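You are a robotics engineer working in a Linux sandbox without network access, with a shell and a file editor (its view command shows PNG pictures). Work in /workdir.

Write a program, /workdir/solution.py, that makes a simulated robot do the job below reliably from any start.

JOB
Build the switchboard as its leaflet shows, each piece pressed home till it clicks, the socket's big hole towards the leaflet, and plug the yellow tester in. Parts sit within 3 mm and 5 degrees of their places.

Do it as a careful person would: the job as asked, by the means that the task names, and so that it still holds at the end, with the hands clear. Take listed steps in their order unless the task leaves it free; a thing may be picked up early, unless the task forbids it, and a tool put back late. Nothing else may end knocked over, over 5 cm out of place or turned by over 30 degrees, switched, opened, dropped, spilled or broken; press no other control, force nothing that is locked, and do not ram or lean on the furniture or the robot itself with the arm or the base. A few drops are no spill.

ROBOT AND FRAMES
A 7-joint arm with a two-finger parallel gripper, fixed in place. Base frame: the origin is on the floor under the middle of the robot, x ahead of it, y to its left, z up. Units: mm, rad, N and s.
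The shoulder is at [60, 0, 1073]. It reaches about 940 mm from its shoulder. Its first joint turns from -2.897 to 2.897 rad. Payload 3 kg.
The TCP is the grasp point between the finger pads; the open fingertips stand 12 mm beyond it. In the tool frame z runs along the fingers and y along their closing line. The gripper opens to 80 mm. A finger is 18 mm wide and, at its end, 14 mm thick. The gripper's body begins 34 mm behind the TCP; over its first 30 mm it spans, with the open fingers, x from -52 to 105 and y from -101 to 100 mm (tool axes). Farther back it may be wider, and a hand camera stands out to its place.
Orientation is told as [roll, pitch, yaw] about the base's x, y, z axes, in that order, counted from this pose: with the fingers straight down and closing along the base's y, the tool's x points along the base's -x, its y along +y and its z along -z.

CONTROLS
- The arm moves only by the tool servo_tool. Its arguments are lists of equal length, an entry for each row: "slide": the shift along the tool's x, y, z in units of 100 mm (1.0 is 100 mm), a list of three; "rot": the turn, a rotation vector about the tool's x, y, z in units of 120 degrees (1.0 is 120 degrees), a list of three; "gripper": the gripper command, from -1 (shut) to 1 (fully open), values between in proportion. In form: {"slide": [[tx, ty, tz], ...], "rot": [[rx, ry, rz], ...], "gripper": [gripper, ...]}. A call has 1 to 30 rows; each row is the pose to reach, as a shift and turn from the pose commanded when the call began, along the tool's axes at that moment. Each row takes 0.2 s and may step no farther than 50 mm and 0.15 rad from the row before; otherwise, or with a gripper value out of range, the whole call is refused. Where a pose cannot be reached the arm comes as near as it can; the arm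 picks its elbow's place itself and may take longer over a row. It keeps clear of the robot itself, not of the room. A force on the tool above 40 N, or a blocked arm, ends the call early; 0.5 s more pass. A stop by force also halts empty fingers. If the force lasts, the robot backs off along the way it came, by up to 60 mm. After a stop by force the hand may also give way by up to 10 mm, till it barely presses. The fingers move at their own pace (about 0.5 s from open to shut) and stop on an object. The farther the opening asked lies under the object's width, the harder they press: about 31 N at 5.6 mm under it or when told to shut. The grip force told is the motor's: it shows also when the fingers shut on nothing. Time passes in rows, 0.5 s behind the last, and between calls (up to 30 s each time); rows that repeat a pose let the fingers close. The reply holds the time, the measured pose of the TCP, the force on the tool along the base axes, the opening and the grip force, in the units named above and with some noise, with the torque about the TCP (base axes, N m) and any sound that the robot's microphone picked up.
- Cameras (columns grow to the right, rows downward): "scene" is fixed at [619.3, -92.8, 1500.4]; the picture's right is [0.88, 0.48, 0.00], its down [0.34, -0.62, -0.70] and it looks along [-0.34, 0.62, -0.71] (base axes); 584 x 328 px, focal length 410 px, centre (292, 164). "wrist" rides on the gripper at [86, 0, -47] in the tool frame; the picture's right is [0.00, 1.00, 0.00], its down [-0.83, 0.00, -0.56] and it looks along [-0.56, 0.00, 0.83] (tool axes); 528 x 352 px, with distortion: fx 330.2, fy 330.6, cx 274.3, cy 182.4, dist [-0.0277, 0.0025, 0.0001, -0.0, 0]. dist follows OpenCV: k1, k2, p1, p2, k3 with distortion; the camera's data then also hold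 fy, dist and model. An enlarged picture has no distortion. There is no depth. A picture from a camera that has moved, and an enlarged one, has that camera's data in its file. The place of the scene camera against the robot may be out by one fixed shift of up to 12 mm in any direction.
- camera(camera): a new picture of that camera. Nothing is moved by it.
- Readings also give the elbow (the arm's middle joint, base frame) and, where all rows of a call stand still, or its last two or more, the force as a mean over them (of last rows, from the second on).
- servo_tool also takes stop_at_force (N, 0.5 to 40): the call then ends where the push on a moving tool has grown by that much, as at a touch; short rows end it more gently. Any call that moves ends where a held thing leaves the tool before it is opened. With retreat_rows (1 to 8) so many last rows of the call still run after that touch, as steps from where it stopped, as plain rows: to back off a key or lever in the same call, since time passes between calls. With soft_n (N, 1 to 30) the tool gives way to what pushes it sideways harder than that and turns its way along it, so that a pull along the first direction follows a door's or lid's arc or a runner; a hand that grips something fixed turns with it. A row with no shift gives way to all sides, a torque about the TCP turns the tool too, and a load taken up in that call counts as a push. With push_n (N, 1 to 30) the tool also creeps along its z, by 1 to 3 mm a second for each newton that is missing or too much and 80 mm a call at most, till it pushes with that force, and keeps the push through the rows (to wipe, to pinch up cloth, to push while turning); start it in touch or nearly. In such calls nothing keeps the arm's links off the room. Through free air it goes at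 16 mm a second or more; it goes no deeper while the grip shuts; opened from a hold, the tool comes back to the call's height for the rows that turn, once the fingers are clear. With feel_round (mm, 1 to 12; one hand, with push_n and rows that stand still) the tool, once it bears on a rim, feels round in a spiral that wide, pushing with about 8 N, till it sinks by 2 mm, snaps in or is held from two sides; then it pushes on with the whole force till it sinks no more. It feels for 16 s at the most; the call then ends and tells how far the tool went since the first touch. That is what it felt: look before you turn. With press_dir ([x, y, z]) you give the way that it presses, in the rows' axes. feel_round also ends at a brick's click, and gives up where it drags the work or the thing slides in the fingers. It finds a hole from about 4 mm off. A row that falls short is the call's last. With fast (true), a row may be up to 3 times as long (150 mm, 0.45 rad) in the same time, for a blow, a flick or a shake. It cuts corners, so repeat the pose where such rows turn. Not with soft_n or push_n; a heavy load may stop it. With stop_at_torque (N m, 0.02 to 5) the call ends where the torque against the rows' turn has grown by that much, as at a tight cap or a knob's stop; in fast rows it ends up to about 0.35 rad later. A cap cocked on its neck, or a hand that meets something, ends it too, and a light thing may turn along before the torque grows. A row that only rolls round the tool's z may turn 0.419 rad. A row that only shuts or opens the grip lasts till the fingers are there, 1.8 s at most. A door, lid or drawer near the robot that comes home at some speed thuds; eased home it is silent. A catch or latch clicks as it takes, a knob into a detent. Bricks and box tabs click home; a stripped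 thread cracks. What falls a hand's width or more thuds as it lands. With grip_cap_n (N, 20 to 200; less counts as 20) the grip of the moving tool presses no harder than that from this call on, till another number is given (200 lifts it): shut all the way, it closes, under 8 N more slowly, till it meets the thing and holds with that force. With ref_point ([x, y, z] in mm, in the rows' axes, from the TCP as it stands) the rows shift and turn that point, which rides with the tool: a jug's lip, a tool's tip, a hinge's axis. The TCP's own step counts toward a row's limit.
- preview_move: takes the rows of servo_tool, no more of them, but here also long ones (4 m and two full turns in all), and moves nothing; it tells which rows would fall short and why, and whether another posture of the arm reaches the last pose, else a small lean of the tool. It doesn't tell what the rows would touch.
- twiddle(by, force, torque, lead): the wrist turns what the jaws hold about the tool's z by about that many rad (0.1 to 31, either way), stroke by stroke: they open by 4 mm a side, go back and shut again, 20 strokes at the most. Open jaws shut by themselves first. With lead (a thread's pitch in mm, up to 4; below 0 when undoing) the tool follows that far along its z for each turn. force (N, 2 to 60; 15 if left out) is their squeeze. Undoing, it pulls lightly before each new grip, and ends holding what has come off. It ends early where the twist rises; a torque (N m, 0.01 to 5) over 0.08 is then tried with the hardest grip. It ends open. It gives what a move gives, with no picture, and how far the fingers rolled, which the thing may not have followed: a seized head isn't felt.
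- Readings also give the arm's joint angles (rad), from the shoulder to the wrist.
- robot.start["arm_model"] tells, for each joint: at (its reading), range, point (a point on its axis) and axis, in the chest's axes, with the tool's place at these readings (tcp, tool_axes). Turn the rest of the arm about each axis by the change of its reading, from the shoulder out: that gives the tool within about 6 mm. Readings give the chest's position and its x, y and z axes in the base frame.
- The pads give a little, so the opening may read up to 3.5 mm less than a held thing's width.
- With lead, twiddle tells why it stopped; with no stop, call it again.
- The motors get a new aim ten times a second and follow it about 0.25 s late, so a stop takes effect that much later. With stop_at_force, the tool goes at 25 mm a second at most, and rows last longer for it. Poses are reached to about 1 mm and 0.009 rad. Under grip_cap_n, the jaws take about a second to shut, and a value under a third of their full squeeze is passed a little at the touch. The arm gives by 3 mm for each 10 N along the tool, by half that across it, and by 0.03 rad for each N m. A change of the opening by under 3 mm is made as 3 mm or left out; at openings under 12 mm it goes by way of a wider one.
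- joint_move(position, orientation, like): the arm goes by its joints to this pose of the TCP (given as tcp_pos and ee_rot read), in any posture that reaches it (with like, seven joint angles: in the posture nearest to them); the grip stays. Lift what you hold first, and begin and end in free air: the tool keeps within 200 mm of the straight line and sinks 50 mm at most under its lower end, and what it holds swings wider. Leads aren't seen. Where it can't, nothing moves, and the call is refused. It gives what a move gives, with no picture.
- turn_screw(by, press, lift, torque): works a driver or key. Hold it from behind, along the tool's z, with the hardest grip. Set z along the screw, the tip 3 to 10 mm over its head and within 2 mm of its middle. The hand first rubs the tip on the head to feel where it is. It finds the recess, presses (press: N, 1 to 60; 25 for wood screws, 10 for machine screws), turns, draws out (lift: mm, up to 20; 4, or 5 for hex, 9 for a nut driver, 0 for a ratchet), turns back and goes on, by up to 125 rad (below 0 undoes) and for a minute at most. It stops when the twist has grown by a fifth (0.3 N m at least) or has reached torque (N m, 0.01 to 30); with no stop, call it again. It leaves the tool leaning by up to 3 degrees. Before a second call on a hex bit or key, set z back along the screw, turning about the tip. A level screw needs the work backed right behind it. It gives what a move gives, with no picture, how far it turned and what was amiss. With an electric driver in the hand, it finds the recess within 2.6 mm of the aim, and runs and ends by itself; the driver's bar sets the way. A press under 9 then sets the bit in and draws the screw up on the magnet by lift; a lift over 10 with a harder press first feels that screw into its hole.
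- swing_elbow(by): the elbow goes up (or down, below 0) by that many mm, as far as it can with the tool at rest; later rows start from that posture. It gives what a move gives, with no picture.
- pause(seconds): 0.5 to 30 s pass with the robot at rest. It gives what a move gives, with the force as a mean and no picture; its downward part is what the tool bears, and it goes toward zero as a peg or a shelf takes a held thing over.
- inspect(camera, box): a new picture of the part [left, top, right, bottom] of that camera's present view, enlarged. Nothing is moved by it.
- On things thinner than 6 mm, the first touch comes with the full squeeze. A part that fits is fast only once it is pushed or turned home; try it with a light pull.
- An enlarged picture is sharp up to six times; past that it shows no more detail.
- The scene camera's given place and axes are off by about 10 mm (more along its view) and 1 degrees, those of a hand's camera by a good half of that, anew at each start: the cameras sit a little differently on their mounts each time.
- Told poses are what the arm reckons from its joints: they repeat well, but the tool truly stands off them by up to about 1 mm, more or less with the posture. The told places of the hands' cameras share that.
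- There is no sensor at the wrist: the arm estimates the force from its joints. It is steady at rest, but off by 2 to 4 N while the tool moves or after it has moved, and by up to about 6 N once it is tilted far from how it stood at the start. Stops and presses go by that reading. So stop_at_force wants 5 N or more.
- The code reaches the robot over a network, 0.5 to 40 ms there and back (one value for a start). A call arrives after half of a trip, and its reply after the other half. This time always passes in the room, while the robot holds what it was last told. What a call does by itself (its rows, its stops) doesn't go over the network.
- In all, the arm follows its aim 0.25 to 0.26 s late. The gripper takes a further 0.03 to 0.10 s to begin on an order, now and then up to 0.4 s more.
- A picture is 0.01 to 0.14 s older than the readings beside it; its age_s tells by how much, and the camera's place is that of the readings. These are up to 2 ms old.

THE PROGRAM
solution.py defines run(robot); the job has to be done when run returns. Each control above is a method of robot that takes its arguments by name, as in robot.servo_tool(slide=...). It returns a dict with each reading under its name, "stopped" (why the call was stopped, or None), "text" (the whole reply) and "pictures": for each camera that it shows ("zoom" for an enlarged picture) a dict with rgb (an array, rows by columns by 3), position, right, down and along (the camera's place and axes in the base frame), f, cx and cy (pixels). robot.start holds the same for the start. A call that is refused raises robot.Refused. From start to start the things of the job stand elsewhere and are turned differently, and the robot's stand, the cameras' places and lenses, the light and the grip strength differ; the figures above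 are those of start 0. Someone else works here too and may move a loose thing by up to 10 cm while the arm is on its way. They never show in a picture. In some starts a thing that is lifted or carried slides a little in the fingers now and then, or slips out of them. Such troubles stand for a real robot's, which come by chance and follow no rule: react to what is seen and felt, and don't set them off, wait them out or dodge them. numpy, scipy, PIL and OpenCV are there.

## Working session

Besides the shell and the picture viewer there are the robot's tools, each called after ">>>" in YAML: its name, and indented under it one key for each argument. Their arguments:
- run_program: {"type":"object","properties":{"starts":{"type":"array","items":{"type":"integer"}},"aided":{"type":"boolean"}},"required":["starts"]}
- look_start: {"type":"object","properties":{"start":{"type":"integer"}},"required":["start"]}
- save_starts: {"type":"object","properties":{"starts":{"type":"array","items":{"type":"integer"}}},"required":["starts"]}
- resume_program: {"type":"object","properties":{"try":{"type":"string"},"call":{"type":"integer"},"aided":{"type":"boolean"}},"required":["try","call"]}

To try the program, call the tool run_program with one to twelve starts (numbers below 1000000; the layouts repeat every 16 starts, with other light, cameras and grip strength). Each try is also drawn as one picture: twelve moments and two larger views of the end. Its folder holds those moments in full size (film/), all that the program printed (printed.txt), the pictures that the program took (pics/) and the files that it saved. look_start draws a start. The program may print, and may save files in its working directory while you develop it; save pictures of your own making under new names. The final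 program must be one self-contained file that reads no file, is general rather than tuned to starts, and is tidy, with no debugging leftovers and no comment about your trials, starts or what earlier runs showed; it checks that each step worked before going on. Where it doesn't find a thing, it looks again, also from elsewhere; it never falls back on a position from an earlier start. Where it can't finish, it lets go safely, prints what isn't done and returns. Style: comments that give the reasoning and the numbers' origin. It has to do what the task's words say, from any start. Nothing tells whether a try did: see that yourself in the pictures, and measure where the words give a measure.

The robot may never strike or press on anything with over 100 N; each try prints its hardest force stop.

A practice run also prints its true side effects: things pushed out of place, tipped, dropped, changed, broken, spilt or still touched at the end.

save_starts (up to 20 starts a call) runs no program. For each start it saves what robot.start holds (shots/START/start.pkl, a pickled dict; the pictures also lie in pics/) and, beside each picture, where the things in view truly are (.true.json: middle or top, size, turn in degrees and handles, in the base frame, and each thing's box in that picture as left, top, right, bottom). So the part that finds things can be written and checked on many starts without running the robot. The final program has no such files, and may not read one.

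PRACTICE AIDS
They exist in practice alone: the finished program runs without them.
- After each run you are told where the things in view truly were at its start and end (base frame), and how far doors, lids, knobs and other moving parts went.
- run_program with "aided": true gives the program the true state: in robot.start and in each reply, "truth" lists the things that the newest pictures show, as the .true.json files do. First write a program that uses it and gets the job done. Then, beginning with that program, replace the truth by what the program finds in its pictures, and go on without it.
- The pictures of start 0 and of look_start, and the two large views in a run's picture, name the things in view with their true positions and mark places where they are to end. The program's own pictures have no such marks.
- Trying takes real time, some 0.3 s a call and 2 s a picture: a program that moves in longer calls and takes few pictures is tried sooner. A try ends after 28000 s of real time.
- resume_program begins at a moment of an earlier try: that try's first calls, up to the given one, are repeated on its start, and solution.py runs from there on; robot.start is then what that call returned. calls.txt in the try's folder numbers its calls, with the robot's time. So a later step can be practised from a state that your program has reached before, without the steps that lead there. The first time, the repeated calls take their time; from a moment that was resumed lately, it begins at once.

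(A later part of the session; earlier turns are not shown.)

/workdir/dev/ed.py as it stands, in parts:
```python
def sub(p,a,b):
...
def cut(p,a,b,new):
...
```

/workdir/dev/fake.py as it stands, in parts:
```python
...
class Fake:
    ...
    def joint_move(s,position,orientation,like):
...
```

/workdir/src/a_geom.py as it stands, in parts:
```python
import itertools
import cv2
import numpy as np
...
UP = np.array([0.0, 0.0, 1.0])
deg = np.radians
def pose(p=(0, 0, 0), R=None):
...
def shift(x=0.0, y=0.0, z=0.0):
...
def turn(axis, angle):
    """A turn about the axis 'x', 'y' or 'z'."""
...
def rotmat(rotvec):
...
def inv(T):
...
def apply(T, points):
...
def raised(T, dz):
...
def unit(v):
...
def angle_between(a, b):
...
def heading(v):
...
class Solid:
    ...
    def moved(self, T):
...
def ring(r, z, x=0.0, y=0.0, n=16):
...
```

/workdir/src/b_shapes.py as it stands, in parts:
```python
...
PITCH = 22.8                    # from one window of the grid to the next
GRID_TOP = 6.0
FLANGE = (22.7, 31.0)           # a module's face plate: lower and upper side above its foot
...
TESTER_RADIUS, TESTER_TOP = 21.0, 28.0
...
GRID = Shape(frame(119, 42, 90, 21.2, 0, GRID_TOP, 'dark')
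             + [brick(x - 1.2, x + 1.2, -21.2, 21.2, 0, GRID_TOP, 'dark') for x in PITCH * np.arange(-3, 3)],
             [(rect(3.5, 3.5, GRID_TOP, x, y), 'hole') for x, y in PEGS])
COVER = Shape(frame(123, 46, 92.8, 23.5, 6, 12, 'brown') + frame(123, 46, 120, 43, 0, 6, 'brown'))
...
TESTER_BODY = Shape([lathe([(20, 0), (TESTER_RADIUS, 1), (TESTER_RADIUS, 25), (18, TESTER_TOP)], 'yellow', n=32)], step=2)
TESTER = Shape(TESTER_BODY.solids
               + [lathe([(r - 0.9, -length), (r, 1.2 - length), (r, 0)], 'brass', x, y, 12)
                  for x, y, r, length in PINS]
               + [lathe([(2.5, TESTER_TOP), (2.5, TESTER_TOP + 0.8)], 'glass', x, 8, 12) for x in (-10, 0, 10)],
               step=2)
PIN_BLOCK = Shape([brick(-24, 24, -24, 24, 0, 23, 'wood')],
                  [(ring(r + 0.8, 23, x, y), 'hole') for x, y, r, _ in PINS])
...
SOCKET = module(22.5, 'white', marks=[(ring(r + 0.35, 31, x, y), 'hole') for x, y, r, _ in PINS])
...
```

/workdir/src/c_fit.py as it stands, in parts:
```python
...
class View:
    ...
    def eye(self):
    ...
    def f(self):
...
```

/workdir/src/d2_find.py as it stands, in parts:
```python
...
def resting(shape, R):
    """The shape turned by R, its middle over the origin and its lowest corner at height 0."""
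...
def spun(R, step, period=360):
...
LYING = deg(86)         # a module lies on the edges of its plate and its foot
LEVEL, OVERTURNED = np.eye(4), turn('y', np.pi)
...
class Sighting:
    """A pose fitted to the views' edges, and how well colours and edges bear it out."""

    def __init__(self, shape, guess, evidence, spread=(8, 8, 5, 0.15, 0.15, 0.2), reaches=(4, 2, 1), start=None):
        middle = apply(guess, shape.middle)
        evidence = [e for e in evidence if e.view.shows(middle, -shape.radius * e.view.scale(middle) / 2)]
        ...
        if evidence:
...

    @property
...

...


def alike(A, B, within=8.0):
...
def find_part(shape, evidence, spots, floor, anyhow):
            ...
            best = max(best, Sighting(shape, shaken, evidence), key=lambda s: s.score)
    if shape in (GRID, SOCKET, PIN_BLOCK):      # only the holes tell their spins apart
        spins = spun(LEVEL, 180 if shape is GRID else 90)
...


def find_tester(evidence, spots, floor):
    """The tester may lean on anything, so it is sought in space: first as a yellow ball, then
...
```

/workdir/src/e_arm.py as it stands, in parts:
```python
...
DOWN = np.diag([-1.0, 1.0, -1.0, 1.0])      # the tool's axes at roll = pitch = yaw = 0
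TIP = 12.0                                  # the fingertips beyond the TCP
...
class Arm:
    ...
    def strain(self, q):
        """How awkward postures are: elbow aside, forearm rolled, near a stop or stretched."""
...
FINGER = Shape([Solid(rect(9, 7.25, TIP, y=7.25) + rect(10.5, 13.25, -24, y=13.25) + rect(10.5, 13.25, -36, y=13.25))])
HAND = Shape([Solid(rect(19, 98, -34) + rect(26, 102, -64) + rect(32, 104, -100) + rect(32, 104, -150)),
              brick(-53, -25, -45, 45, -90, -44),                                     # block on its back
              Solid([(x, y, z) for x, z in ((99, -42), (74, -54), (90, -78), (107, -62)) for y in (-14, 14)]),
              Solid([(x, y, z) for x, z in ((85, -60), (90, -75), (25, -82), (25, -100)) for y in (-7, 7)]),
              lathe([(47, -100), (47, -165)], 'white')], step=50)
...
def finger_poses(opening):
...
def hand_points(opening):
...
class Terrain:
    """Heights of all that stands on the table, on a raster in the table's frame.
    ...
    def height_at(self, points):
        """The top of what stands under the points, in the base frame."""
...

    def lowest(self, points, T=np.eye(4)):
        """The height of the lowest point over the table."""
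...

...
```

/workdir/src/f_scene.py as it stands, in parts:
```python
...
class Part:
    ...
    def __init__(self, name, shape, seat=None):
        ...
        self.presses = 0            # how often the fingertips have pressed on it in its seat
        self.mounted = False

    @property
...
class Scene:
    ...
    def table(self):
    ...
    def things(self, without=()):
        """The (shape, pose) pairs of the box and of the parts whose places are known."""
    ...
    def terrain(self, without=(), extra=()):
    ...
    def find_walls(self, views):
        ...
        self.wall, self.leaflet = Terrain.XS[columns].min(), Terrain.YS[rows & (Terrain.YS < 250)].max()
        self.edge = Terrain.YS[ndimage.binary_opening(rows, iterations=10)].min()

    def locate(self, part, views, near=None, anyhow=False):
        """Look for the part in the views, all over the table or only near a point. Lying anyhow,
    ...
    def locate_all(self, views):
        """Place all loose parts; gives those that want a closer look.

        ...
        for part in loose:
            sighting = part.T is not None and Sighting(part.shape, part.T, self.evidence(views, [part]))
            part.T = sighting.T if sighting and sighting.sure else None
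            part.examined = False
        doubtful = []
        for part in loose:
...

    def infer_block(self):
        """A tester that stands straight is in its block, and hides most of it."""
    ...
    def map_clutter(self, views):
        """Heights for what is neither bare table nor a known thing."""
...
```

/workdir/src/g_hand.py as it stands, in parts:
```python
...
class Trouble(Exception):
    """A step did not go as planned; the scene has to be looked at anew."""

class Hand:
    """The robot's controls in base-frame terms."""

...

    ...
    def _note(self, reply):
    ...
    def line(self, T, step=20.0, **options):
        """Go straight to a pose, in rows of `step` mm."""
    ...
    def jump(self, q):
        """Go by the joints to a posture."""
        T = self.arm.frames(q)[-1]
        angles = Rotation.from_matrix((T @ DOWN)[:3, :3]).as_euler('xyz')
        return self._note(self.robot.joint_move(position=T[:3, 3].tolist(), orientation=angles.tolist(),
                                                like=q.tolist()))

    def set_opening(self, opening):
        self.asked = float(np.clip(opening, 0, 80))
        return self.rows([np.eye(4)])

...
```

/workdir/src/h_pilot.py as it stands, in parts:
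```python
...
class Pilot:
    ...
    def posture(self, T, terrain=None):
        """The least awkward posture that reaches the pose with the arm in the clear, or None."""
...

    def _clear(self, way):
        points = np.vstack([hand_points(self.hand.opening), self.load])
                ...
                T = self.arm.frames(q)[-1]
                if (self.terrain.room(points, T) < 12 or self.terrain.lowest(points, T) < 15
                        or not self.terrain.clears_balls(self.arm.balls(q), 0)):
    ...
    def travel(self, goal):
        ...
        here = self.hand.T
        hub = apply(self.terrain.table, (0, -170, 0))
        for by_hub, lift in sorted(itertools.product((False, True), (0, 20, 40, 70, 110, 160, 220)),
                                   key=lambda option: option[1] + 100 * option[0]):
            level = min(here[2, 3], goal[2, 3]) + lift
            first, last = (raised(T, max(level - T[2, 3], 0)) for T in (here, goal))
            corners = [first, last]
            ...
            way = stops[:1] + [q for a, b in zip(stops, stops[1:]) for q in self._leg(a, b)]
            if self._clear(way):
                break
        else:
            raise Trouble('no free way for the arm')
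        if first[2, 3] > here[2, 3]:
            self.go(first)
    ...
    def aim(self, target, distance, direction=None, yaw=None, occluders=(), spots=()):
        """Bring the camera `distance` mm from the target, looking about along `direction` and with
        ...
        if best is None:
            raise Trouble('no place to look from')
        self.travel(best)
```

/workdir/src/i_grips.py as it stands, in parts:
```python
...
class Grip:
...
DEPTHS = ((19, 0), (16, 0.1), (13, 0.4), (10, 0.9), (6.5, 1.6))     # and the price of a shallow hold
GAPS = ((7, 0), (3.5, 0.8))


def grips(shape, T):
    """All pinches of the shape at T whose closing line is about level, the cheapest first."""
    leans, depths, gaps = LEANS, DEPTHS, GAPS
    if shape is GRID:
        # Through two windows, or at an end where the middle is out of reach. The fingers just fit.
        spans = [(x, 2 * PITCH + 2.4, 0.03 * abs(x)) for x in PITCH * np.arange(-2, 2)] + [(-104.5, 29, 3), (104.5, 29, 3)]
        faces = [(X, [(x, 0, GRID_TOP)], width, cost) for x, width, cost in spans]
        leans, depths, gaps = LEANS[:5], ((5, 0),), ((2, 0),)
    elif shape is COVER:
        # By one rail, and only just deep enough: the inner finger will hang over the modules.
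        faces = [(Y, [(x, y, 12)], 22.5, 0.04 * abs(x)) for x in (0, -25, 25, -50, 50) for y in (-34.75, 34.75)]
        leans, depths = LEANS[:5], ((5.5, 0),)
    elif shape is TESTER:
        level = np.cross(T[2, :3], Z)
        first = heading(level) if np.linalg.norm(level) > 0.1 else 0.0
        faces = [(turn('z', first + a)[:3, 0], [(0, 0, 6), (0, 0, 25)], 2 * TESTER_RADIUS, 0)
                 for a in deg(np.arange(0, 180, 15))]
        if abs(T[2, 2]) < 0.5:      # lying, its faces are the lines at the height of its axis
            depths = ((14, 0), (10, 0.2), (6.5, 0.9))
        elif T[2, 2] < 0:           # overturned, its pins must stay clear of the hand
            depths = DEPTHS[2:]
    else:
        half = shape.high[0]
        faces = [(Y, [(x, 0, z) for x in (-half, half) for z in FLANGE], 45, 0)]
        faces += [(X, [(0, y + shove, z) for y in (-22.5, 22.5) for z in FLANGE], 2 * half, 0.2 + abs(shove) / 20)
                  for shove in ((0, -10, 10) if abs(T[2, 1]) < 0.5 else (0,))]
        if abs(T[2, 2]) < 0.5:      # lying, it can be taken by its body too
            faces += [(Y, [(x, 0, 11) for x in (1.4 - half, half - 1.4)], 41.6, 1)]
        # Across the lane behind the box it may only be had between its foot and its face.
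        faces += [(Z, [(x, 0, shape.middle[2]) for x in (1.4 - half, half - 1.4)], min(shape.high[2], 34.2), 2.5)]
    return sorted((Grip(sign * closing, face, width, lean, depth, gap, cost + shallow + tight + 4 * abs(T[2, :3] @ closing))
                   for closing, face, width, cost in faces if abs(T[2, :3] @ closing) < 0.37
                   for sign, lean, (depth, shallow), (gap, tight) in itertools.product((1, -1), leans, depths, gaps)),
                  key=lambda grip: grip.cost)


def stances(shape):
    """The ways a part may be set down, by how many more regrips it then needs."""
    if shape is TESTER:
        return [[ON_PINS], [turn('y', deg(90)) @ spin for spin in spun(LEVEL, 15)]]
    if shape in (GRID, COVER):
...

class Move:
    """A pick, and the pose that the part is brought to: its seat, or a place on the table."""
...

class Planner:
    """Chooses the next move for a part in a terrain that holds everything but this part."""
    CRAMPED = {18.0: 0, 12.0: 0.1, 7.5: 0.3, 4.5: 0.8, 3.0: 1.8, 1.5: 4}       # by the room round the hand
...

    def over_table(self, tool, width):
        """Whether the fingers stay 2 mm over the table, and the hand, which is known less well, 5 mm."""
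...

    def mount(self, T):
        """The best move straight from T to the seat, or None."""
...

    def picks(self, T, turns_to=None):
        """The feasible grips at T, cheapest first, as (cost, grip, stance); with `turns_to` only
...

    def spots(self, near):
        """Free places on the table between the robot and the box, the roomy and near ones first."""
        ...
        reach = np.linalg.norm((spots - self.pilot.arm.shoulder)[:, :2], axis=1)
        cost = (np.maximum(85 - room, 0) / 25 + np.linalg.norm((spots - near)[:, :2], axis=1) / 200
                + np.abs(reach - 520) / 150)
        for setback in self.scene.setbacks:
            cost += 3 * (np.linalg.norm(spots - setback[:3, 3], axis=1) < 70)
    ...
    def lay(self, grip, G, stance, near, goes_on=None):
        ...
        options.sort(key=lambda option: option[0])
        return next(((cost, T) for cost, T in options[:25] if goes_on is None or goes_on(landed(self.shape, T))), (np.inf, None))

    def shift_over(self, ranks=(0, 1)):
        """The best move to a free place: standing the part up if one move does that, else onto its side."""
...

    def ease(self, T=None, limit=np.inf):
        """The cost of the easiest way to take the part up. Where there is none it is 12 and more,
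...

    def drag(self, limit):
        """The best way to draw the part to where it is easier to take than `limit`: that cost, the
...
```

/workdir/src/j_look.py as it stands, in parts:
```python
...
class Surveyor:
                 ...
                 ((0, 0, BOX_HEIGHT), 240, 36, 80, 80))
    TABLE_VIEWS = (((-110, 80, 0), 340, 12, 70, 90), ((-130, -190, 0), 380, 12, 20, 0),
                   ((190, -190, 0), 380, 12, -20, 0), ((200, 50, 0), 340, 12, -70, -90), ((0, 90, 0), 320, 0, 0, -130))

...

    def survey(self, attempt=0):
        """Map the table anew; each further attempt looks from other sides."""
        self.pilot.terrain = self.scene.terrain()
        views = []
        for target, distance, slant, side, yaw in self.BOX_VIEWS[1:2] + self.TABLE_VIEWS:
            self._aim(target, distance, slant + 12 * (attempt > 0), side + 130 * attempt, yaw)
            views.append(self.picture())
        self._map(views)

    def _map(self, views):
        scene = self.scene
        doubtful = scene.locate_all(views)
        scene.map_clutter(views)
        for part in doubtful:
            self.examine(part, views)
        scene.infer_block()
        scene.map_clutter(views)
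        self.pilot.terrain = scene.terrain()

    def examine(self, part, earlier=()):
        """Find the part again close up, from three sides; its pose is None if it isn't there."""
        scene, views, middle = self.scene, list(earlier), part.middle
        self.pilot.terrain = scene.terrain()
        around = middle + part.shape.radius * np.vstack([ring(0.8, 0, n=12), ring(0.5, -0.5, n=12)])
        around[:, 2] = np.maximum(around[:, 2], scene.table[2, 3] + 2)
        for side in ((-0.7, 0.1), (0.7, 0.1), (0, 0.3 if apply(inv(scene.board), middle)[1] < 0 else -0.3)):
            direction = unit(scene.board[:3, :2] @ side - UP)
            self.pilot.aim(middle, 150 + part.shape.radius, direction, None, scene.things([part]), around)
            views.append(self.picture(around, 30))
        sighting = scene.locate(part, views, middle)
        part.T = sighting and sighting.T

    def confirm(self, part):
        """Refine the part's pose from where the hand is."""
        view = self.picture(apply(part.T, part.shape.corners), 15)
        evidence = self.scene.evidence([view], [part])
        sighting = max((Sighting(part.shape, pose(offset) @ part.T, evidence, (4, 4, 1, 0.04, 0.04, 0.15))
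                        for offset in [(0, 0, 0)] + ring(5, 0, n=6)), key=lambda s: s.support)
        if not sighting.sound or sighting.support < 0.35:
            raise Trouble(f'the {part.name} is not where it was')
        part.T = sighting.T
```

View /tmp/b.png

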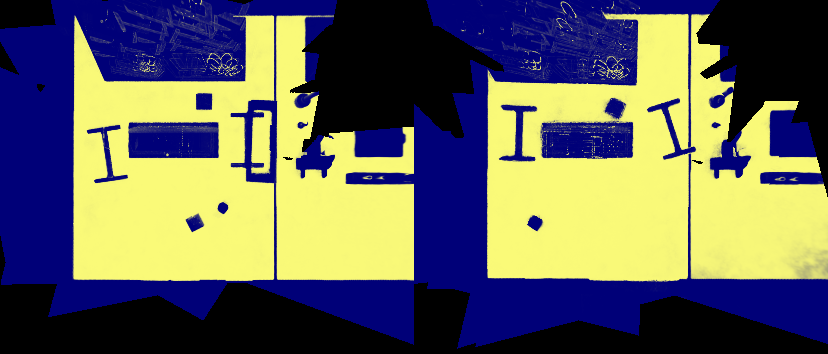

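```bash
cd /workdir; cat > /tmp/e5.py <<'E'
from ed import *
# ---------------- finding: spins
cut('src/d2_find.py','    if shape in (GRID, SOCKET, PIN_BLOCK):      # only','def find_tester(','''    return rightly_spun(shape, best, evidence)


def rightly_spun(shape, sighting, evidence, spread=Sighting.SPREAD):
    """Only small holes tell a keyed part's spins apart; where none shows, the spin stays as it is."""
    for spin in spun(LEVEL, {GRID: 180, SOCKET: 90, PIN_BLOCK: 90}.get(shape, 360))[1:]:
        other = Sighting(shape, sighting.T @ spin, evidence, spread, (2.5, 1.5, 1))
        sighting.rivals.append(other)
    best = max(sighting.rivals, key=lambda s: s.score, default=sighting)
    return best if best.score > 1.02 * sighting.score > 0 else sighting


''')
sub('src/d2_find.py','''    for spin in spun(LEVEL, {GRID: 180, SOCKET: 90, PIN_BLOCK: 90}.get(shape, 360))[1:]:
        other = Sighting(shape, sighting.T @ spin, evidence, spread, (2.5, 1.5, 1))
        sighting.rivals.append(other)
    best = max(sighting.rivals, key=lambda s: s.score, default=sighting)
    return best if best.score > 1.02 * sighting.score > 0 else sighting
''','''    if shape not in (GRID, SOCKET, PIN_BLOCK):
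        return sighting
    rivals = [Sighting(shape, sighting.T @ spin, evidence, spread, (2.5, 1.5, 1))
              for spin in spun(LEVEL, 180 if shape is GRID else 90)]
    merit = [rival.support + 0.2 * rival.share for rival in rivals]
    return rivals[np.argmax(merit) if max(merit) > merit[0] + 0.002 else 0]
''')
sub('src/d2_find.py','''bear it out."""

    def __init__(self, shape, guess, evidence, spread=(8, 8, 5, 0.15, 0.15, 0.2), reaches''','''bear it out."""
    SPREAD = (8, 8, 5, 0.15, 0.15, 0.2)

    def __init__(self, shape, guess, evidence, spread=SPREAD, reaches''')
sub('src/f_scene.py','''            sighting = part.T is not None and Sighting(part.shape, part.T, self.evidence(views, [part]))
            part.T = sighting.T if sighting and sighting.sure else None
            part.examined = False
''','''            last, part.T, part.examined = part.T, None, False
            if last is not None and part.shape is not TESTER:       # that one looks the same when it has rolled
                evidence = self.evidence(views)
                sighting = rightly_spun(part.shape, Sighting(part.shape, last, evidence), evidence)
                part.T = sighting.T if sighting.sure else None
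''')
sub('src/f_scene.py','''        self.mounted = False
''','''        self.shoves = 0             # how often it has been pushed or drawn over the table
        self.mounted = False
''')
sub('src/f_scene.py','''        self.edge = Terrain.YS[ndimage.binary_opening(rows, iterations=10)].min()
''','''        self.edge = Terrain.YS[ndimage.binary_opening(rows, iterations=10)].min() - 10
''')
# ---------------- terrain
sub('src/e_arm.py','''    def lowest(self, points, T=np.eye(4)):''','''    def sunk(self, points):
        """How far the points would have to rise to be over everything."""
        return float((self.height_at(points) - points[:, 2]).max())

    def lowest(self, points, T=np.eye(4)):''')
# ---------------- pilot
sub('src/g_hand.py','''class Hand:
''','''class NoWay(Trouble):
    """The arm can't get to a pose; nothing has moved."""


class Hand:
''')
sub('src/g_hand.py','''        return self._note(self.robot.joint_move(position=T[:3, 3].tolist(), orientation=angles.tolist(),
                                                like=q.tolist()))
''','''        try:
            return self._note(self.robot.joint_move(position=T[:3, 3].tolist(), orientation=angles.tolist(),
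                                                    like=q.tolist()))
        except self.robot.Refused:
            return self.line(T)
''')
sub('src/g_hand.py','"""Go by the joints to a posture."""','"""Go by the joints to a posture near by, or straight to its pose if that is refused."""')
sub('src/h_pilot.py','def _clear(self, way):','def _clear(self, way, margin):')
sub('src/h_pilot.py','self.terrain.room(points, T) < 12 or','self.terrain.room(points, T) < margin or')
sub('src/h_pilot.py','''        hub = apply(self.terrain.table, (0, -170, 0))
''','''        hub = apply(self.terrain.table, (0, -170, 0))
        # No height helps next to a wall: there the way need only be as free as its ends.
        points = np.vstack([hand_points(self.hand.opening), self.load])
        margin = np.clip(min(self.terrain.room(points, raised(T, 220)) for T in (here, goal)) - 3, 1.5, 12)
''')
sub('src/h_pilot.py','''            if self._clear(way):
                break
        else:
            raise Trouble('no free way for the arm')
''','''            if self._clear(way, points, margin):
                break
        else:
            raise NoWay('there is no free way for the arm')
''')
sub('src/h_pilot.py','''    def _clear(self, way, margin):
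        points = np.vstack([hand_points(self.hand.opening), self.load])
''','''    def _clear(self, way, points, margin):
''')
sub('src/h_pilot.py',"raise Trouble('no place to look from')","raise NoWay('there is no place to look from')")
# ---------------- looking
cut('src/j_look.py','    def survey(self, attempt=0):',None,'''    def survey(self, attempt=0):
        """Map the table anew; each further attempt looks from other sides."""
        self.pilot.terrain = self.scene.terrain()
        views = []
        for target, distance, slant, side, yaw in self.BOX_VIEWS[1:2] + self.TABLE_VIEWS:
            with contextlib.suppress(NoWay):
                self._aim(target, distance, slant + 12 * (attempt > 0), side + 130 * attempt, yaw)
            views.append(self.picture())
        self._map(views)

    def _map(self, views):
        scene = self.scene
        doubtful = scene.locate_all(views)
        scene.map_clutter(views)
        for part in doubtful:
            self.examine(part, views)
        scene.infer_block()
        scene.map_clutter(views)
        self.pilot.terrain = scene.terrain()

    def examine(self, part, earlier=()):
        """Find the part again close up, from three sides; its pose is None if it isn't there."""
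        scene, views, middle = self.scene, list(earlier), part.middle
        self.pilot.terrain = scene.terrain()
        around = middle + part.shape.radius * np.vstack([ring(0.8, 0, n=12), ring(0.5, -0.5, n=12)])
        around[:, 2] = np.maximum(around[:, 2], scene.table[2, 3] + 2)
        for side in ((-0.7, 0.1), (0.7, 0.1), (0, 0.3 if apply(inv(scene.board), middle)[1] < 0 else -0.3)):
            direction = unit(scene.board[:3, :2] @ side - UP)
            with contextlib.suppress(NoWay):
                self.pilot.aim(middle, 150 + part.shape.radius, direction, None, scene.things([part]), around)
            views.append(self.picture(around, 45))
        sighting = scene.locate(part, views, middle, anyhow=True)
        part.T, part.examined = sighting and sighting.T, True

    def recheck(self, part):
        self.examine(part)
        if part.T is None:
            raise Trouble(f'the {part.name} is not where it was')

    def confirm(self, part):
        """Refine the part's pose from where the hand is; tells whether it is about where it was thought."""
        view = self.picture(apply(part.T, part.shape.corners), 15)
        evidence, spread = self.scene.evidence([view], [part]), (4, 4, 1, 0.04, 0.04, 0.15)
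        sighting = max((Sighting(part.shape, part.T, evidence, spread, start=pose(offset) @ part.T)
                        for offset in [(0, 0, 0)] + ring(5, 0, n=6)), key=lambda s: s.support)
        if part.shape is SOCKET:
            sighting = rightly_spun(SOCKET, sighting, evidence, spread)
        # True fits have a support of 0.6 and more unless the light is poor, false ones up to 0.56.
        found = sighting.sound and sighting.support > (0.35 if part.examined else 0.58) and alike(sighting.T, part.T)
        if found:
            part.T = sighting.T
        return found
''')
sub('src/j_look.py','((-130, -190, 0), 380, 12, 20, 0),\n                   ((190, -190, 0), 380,','((-130, -220, 0), 390, 12, 20, 0),\n                   ((190, -220, 0), 390,')
sub('src/a_geom.py','import itertools\n','import contextlib\nimport itertools\n')
# ---------------- grips
cut('src/i_grips.py','def grips(shape, T):','class Move:','''def grips(shape, T):
    """All pinches of the shape at T whose closing line is about level, the cheapest first."""
    leans, depths, gaps = LEANS, DEPTHS, GAPS
    if shape is GRID:
        # Through two windows, or at an end where the middle is out of reach. The fingers just fit.
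        spans = [(x, 2 * PITCH + 2.4, 0.03 * abs(x)) for x in PITCH * np.arange(-2, 2)] + [(-104.5, 29, 3), (104.5, 29, 3)]
        faces = [(X, [(x, 0, GRID_TOP)], width, cost) for x, width, cost in spans]
        leans, depths, gaps = LEANS[:5], ((5, 0), (3.5, 1.5)), ((2, 0),)
    elif shape is COVER:
        # By one rail, and only just deep enough: the inner finger will hang over the modules.
        faces = [(Y, [(x, y, 12)], 22.5, abs(x) / 30) for x in (23, -23, 55, -55) for y in (-34.75, 34.75)]
        leans, depths, gaps = LEANS[:5], ((5.5, 0), (3, 2)), ((2.5, 0),)
    elif shape is TESTER:
        level = np.cross(T[2, :3], Z)
        first = heading(level) if np.linalg.norm(level) > 0.1 else 0.0
        faces = [(turn('z', first + a)[:3, 0], TESTER_SIDE, 2 * TESTER_RADIUS, 0) for a in deg(np.arange(0, 180, 15))]
        if abs(T[2, 2]) < 0.5:      # lying, its faces are the lines at the height of its axis
            depths = ((14, 0), (10, 0.2), (6.5, 0.9))
        elif T[2, 2] < 0:           # overturned, its pins must stay clear of the hand
            depths = DEPTHS[1:]
    else:
        half = shape.high[0]
        faces = [(Y, [(x, 0, z) for x in (-half, half) for z in FLANGE], 45, 0)]
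        faces += [(X, [(0, y + shove, z) for y in (-22.5, 22.5) for z in FLANGE], 2 * half, 0.2 + abs(shove) / 20)
                  for shove in ((0, -10, 10) if abs(T[2, 1]) < 0.5 else (0,))]
        if abs(T[2, 2]) < 0.5:      # lying, it can be taken by its body too
            faces += [(Y, [(x, 0, 11) for x in (1.4 - half, half - 1.4)], 41.6, 1)]
        elif T[2, 2] < 0:           # overturned, its plate is too near the table
            faces = [(closing, [(0, 0, 2.2), (0, 0, 20)], width, 0) for closing, width in ((Y, 41.6), (X, 2 * half - 2.7))]
        # Across the lane behind the box it may only be had between its foot and its face.
        faces += [(Z, [(x, 0, shape.middle[2]) for x in (1.4 - half, half - 1.4)], min(shape.high[2], 34.2), 2.5)]
    faces = [(sign * closing, *rest) for closing, *rest in faces for sign in (1, -1) if abs(T[2, :3] @ closing) < 0.37]
    if shape is COVER:      # only an end shows where it is lengthwise, so the camera has to be on the nearer one's side
        faces = [(closing, face, width, cost + 5 * (closing[1] * face[0][0] > 0)) for closing, face, width, cost in faces]
    return sorted((Grip(closing, face, width, lean, depth, gap, cost + shallow + tight + 4 * abs(T[2, :3] @ closing))
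                   for closing, face, width, cost in faces
                   for lean, (depth, shallow), (gap, tight) in itertools.product(leans, depths, gaps)),
                  key=lambda grip: grip.cost)


def landed(shape, T, floor):
    """Where a part comes to rest that is let go in touch with the floor: it rocks onto its nearest side."""
    up = T[2, :3]
    if shape is TESTER:
        side = -Z if up[2] < -0.65 else unit(up * [1, 1, 0] + 1e-6 * Y)
    else:
        sides = [LEVEL, OVERTURNED] + [turn(axis, sign * LYING) for axis in 'xy' for sign in (1, -1)]
        side = max((R[2, :3] for R in sides), key=lambda normal: normal @ up)
    corners = apply(T, shape.corners)
    pivot = corners[corners[:, 2].argmin()]
    T = pose(pivot, rotmat(unit(np.cross(T[:3, :3] @ side, UP)) * angle_between(side, up))) @ pose(-pivot) @ T
    return raised(T, floor - apply(T, shape.corners)[:, 2].min())


''')
sub('src/i_grips.py','GAPS = ((7, 0), (3.5, 0.8))\n','GAPS = ((7, 0), (3.5, 0.8))\nTESTER_SIDE = ((0, 0, 6), (0, 0, 25))\n')
cut('src/i_grips.py','    def over_table(self, tool, width):','    def mount(self, T):','''    def over_table(self, tool, grip):
        """Whether the fingers stay 2 mm over the table, and the hand, which is known less well, 5 mm."""
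        corners = np.vstack([apply(T, FINGER.corners) for T in finger_poses(grip.opening)])
        return self.terrain.lowest(corners, tool) > 2 and self.terrain.lowest(HAND.corners, tool) > 5

    def price(self, tool, grip, least=1.5):
        """What it costs to bring the hand straight down to a pose; infinite if it can't be done."""
        if not self.over_table(tool, grip):
            return np.inf
        # In the grid's windows the fingertips may touch its rest.
        room = self.terrain.room(grip.points(), raised(tool, 6 * (self.shape is GRID)))
        q = self.pilot.posture(tool, self.terrain) if room >= least else None
        if q is None or self.pilot.posture(raised(tool, 50), self.terrain) is None:
            return np.inf
        by_wall = room < 12 and self.terrain.room(HAND.corners, raised(tool, 220)) < 12
        failures = sum(alike(tool, setback, 20) for setback in self.scene.setbacks)
        return self.CRAMPED[room] + 0.5 * self.pilot.arm.strain(q) + 1.5 * failures + 3 * by_wall

    def seats(self, grip, G):
        """The seat poses that can be reached holding the part like this, with their costs."""
        slant = angle_between(G[:3, 2], -Z)
        if self.shape is TESTER:
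            fits = slant < deg(45) and grip.depth > 12
        elif self.shape in (GRID, COVER):
            fits = True
        else:   # neighbours and the grid leave only the upper part of the plate's ends free
            fits = slant < deg(13) and grip.closing[1] and grip.depth < FLANGE[1] - FLANGE[0]
        for spin in spun(LEVEL, 360 if self.shape in (GRID, SOCKET, TESTER) else 180) if fits else ():
            seat = self.scene.board @ self.part.seat @ spin
            # The cover is let go as low as the inner finger can get; the less it drops the better.
            drop = self.terrain.sunk(apply(seat @ G, grip.points())) if self.shape is COVER else 0
            lift = 3 if self.shape is TESTER else 15
            yield seat, self.price(raised(seat @ G, lift), grip) + 4 * slant + 0.3 * drop

    def stances(self):
        """The ways the part may be set down, by how many more regrips it then needs."""
        if self.shape in (GRID, COVER):
            return [[LEVEL]]
        if self.shape is not TESTER:
            # A module tips over at 24 degrees, so let go at half of that it rocks onto its foot.
            return [[LEVEL, turn('y', deg(12)), turn('y', deg(-12))],
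                    [turn(axis, sign * LYING) for axis in ('yx' if self.shape is SOCKET else 'y') for sign in (1, -1)]]
        # The tester can't stand on its pins. From lying it is plugged in with the hand aslant, which
        # the board and the arm allow only if the right side was up. A regrip can roll it by 30 degrees.
        spins, good = spun(LEVEL, 10), []
        for spin in spins:
            T = turn('y', deg(90)) @ spin
            pinches = [Grip(sign * np.cross(T[2, :3], Z), TESTER_SIDE, 2 * TESTER_RADIUS, LEANS.max(), 14, 7, 0)
                       for sign in (1, -1)]
            good.append(any(cost < 4.5 for grip in pinches for _, cost in self.seats(grip, inv(T) @ grip.tool(T))))
        good = ndimage.minimum_filter1d(good, 3, mode='wrap')
        return [[turn('y', deg(tilt)) @ spin for spin, near in zip(spins, ndimage.maximum_filter1d(good, size, mode='wrap'))
                 if near for tilt in (90, 74, 106)] for size in (1, 7, 13, 19, 25)]

''')
cut('src/i_grips.py','    def picks(self, T, turns_to=None):','    def spots(self, near):','''    def stance(self, grip, G, stances):
        """The least awkward of the stances for setting the part down held like this, and its cost."""
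        options = []
        for k, R in enumerate(stances):
            x, y, z = R[2, :3] @ G[:3, :3]
            if abs(y) < 0.3 and z < -0.4:
                options.append((max(np.arccos(-min(z, 0) * 0.999), 0.7) + 3 * abs(y) + 0.001 * k, R))
        return next(((cost, R) for cost, R in sorted(options, key=lambda option: option[0])
                     if self.over_table(self.terrain.table @ resting(self.shape, R) @ G, grip)), (np.inf, None))

    def picks(self, T, stances):
        """The four cheapest grips at T that allow one of the stances, as (cost, grip, stance)."""
        found = []
        for grip in grips(self.shape, T):
            if len(found) == 4 and grip.cost + 0.7 > found[-1][0]:
                break
            tool = grip.tool(T)
            if self.over_table(tool, grip):
                cost, stance = self.stance(grip, inv(T) @ tool, stances)
                cost += grip.cost + (self.price(tool, grip) if stance is not None else 0)
                if cost < np.inf:
                    found = sorted(found + [(cost, grip, stance)], key=lambda f: f[0])[:4]
        return found

''')
sub('src/i_grips.py','''            x, y, z = R[2, :3] @ G[:3, :3]
            if abs(y) < 0.3 and z < -0.4:
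                options.append((max(np.arccos(-min(z, 0) * 0.999), 0.7) + 3 * abs(y) + 0.001 * k, R))
''','''            _, sideways, down = np.clip(-R[2, :3] @ G[:3, :3], -1, 1)
            if abs(sideways) < 0.3 and down > 0.4:
                options.append((max(np.arccos(down), 0.7) + 3 * abs(sideways) + 0.001 * k, R))
''')
sub('src/i_grips.py','''        cost = (np.maximum(85 - room, 0) / 25 + np.linalg.norm((spots - near)[:, :2], axis=1) / 200
                + np.abs(reach - 520) / 150)
''','''        # A part that slips may bounce 10 cm, so keep twice that from the table's edge; the hand wants room by the wall.
        exposed = np.maximum(self.scene.edge + 200 - local[:, 1], 0) + np.maximum(self.scene.wall + 150 - local[:, 0], 0)
        cost = (np.maximum(75 - room, 0) / 25 + np.linalg.norm((spots - near)[:, :2], axis=1) / 200
                + np.abs(reach - 520) / 200 + exposed / 60)
''')
sub('src/i_grips.py','''        return next(((cost, T) for cost, T in options[:25] if goes_on is None or goes_on(landed(self.shape, T))), (np.inf, None))
''','''        return next(((cost, T) for cost, T in options[:40]
                     if goes_on is None or goes_on(landed(self.shape, T, self.terrain.table[2, 3]))), (np.inf, None))
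''')
cut('src/i_grips.py','    def shift_over(self, ranks=(0, 1)):','    def ease(self','''    def shift_over(self):
        """The best move to a free place, and into a stance from which the fewest further moves are needed."""
        T, ranks = self.part.T, self.stances()
        tests = [self.mount] + [lambda laid, better=better: self.picks(laid, better) for better in ranks]
        for stances, goes_on in zip(ranks, tests):
            best = None
            for cost, grip, stance in self.picks(T, stances):
                if best is None or cost + 1 < best.cost:
                    more, goal = self.lay(grip, inv(T) @ grip.tool(T), stance, self.part.middle, goes_on)
                    if goal is not None and (best is None or cost + more < best.cost):
                        best = Move(self.part, grip, goal, False, cost + more)
            if best:
                return best
        return None

''')
cut('src/i_grips.py','    def drag(self, limit):',None,'''    def shove(self, limit):
        """The best way to push or draw the part to where it is easier to take than `limit`, or None."""
        T, best = self.part.T, None
        outline = apply(T, self.shape.points)
        ground = max(self.terrain.table[2, 3], outline[:, 2].min()) + 2
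        topples = self.shape is TESTER and T[2, 2] > 0.5
        for distance, angle in itertools.product((20, 40, 65, 95), deg(np.arange(0, 360, 20))):
            way = distance * np.array([np.cos(angle), np.sin(angle), 0])
            # It may start in touch with something, but has to come clear of it at once.
            swept = np.vstack([outline + t * unit(way) for t in np.arange(5, distance + 6, 5)])
            if (self.terrain.height_at(swept) > np.maximum(swept[:, 2], ground)).any():
                continue
            # Fingertips on top hold hardly better than the table does, unless the part rolls.
            rolls = self.shape is TESTER and abs(T[2, 2]) < 0.5 and abs(T[:3, 2] @ unit(way)) < 0.4
            effort = 1 + distance / 80 + 6 * topples + 0.7 * self.part.shoves
            cost = effort + self.ease(pose(way) @ T, limit - effort)
            for on_top, risk in ((False, 1.5 * rolls), (True, 2 * (not rolls))):
                tool = self._shover(way, on_top) if cost + risk < limit - 0.01 else None
                if tool is not None:
                    best, limit = Shove(self.part, tool, way, on_top, cost + risk), cost + risk
        return best

    def _shover(self, way, on_top):
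        """Where the shut fingers start: on the part's top, or on the ground behind it. None if they can't."""
        ahead, corners = unit(way), apply(self.part.T, self.shape.corners)
        middle = apply(self.part.T, TESTER_BODY.middle if self.shape is TESTER else self.shape.middle)
        pinch, options = Grip(Y, [middle], 0, 0, 0, 0, 0), [(np.inf, None)]
        for lean, R in itertools.product(LEANS[:7], spun(turn('z', heading(ahead)) @ DOWN, 30 if on_top else 90)):
            R = R @ turn('y', lean)
            if on_top:
                tool = pose((*middle[:2], corners[:, 2].max())) @ R @ shift(9 * np.sign(lean), 0, -TIP)
            else:
                points = apply(R, hand_points(0))
                height = corners[:, 2].min() + 4 - points[:, 2].min()
                low = points[points[:, 2] + height < corners[:, 2].max() + 1]
                behind = (low @ ahead).max() - ((corners - middle) @ ahead).min() + Shove.GAP
                if len(low) and np.abs(low[:, :2]).max() > 40:      # more than the fingers would reach the part
                    continue
                tool = pose((*(middle - behind * ahead)[:2], height)) @ R
            stroke = way + Shove.GAP * ahead
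            cost = 3 * abs(lean) + max(self.price(pose(t * stroke) @ tool, pinch, 3) for t in (0, 0.33, 0.67, 1))
            options.append((cost, tool if cost < np.inf else None))
        return min(options, key=lambda option: option[0])[1]
''')
sub('src/i_grips.py','''class Planner:
''','''class Shove:
    """A level shift of a part by the shut fingers, which start at `tool`: on top of it or behind it."""
    GAP = 3.0           # the air between the part and fingers that come down behind it

    def __init__(self, part, tool, way, on_top, cost):
        self.part, self.tool, self.way, self.on_top, self.cost = part, tool, way, on_top, cost


class Planner:
''')
sub('src/i_grips.py','if len(low) and np.abs(low','if np.abs(low')
E
dev/e < /tmp/e5.py; sed -n 1,60p src/k_handle.py
```

```text
# ======================================================================
# Handling
# ======================================================================
class Handler:
    """Picks, sets down and mounts parts; every step is checked, and raises Trouble if it failed."""
    HOVER = 45.0            # from here the camera has the part in the middle of its picture
    PUSH = 30.0             # the firmest push that a push fit is said to need
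    # How far a part hangs over its seat for the last look: just clear of all it has to enter.
    LAST_LOOK = {GRID: 12.0, COVER: 24.0, TESTER: 28.0}
    # Openings at which both fingertips bear on a part's rim and on no button or lamp, and that rim's height.
    PRESS_ON = {GRID: (50.0, GRID_TOP), COVER: (55.0, COVER.high[2]), TESTER: (22.0, TESTER_TOP)}
    HOME = 1.0              # what the arm can be off by; a part that stands no higher is home

    def __init__(self, hand, pilot, eyes):
        self.hand, self.pilot, self.eyes = hand, pilot, eyes
        self.held = self.grip = self.hold = None        # the part, its pinch and its pose in tool axes
        self.aim = None                                 # the tool pose that the present step works at

    @property
    def scene(self):
        return self.eyes.scene

    def rise(self, height):
        self.pilot.go(raised(self.hand.T, height), step=10)

    def pick(self, part, grip):
        hand, pilot = self.hand, self.pilot
        pilot.terrain, self.aim = self.scene.terrain(), grip.tool(part.T)
        hand.set_opening(grip.opening)
        pilot.travel(grip.tool(part.T, self.HOVER))
        self.eyes.confirm(part)
        above, tool = grip.tool(part.T, grip.depth + 6), grip.tool(part.T)
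        if hand.feel(above, 4) < 2.5:
            hand.settle(above)
            hand.feel(tool)
        if apart(hand.T, tool)[0] > 2.5:
            raise Trouble(f'the hand met something on the way to the {part.name}')
        hand.set_opening(grip.width - 10)       # twice what the full squeeze needs
        self.held, self.grip = part, grip
        self.hold = shift(y=-(inv(hand.T) @ tool)[1, 3]) @ inv(hand.T) @ part.T       # the jaws centre it
        if not self.grips_well():
            self.release()
            raise Trouble(f'the fingers missed the {part.name}')
        pilot.terrain, pilot.load = self.scene.terrain([part]), apply(self.hold, part.shape.points)
        if hand.feel(pose(grip.tool(part.T, 35)[:3, 3] - tool[:3, 3]) @ hand.T, 5, 15) > 5:
            raise Trouble(f'the {part.name} is caught')
        self.check_grip()

    def grips_well(self):
        """The pads give, so a held part reads up to 3.5 mm thinner than it is."""
        return -4 < self.hand.opening - self.grip.width < 2.5

    def check_grip(self):
        if not self.grips_well():
            raise Trouble(f'the {self.held.name} is not properly in the fingers')

    def release(self):
        part = self.held
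```

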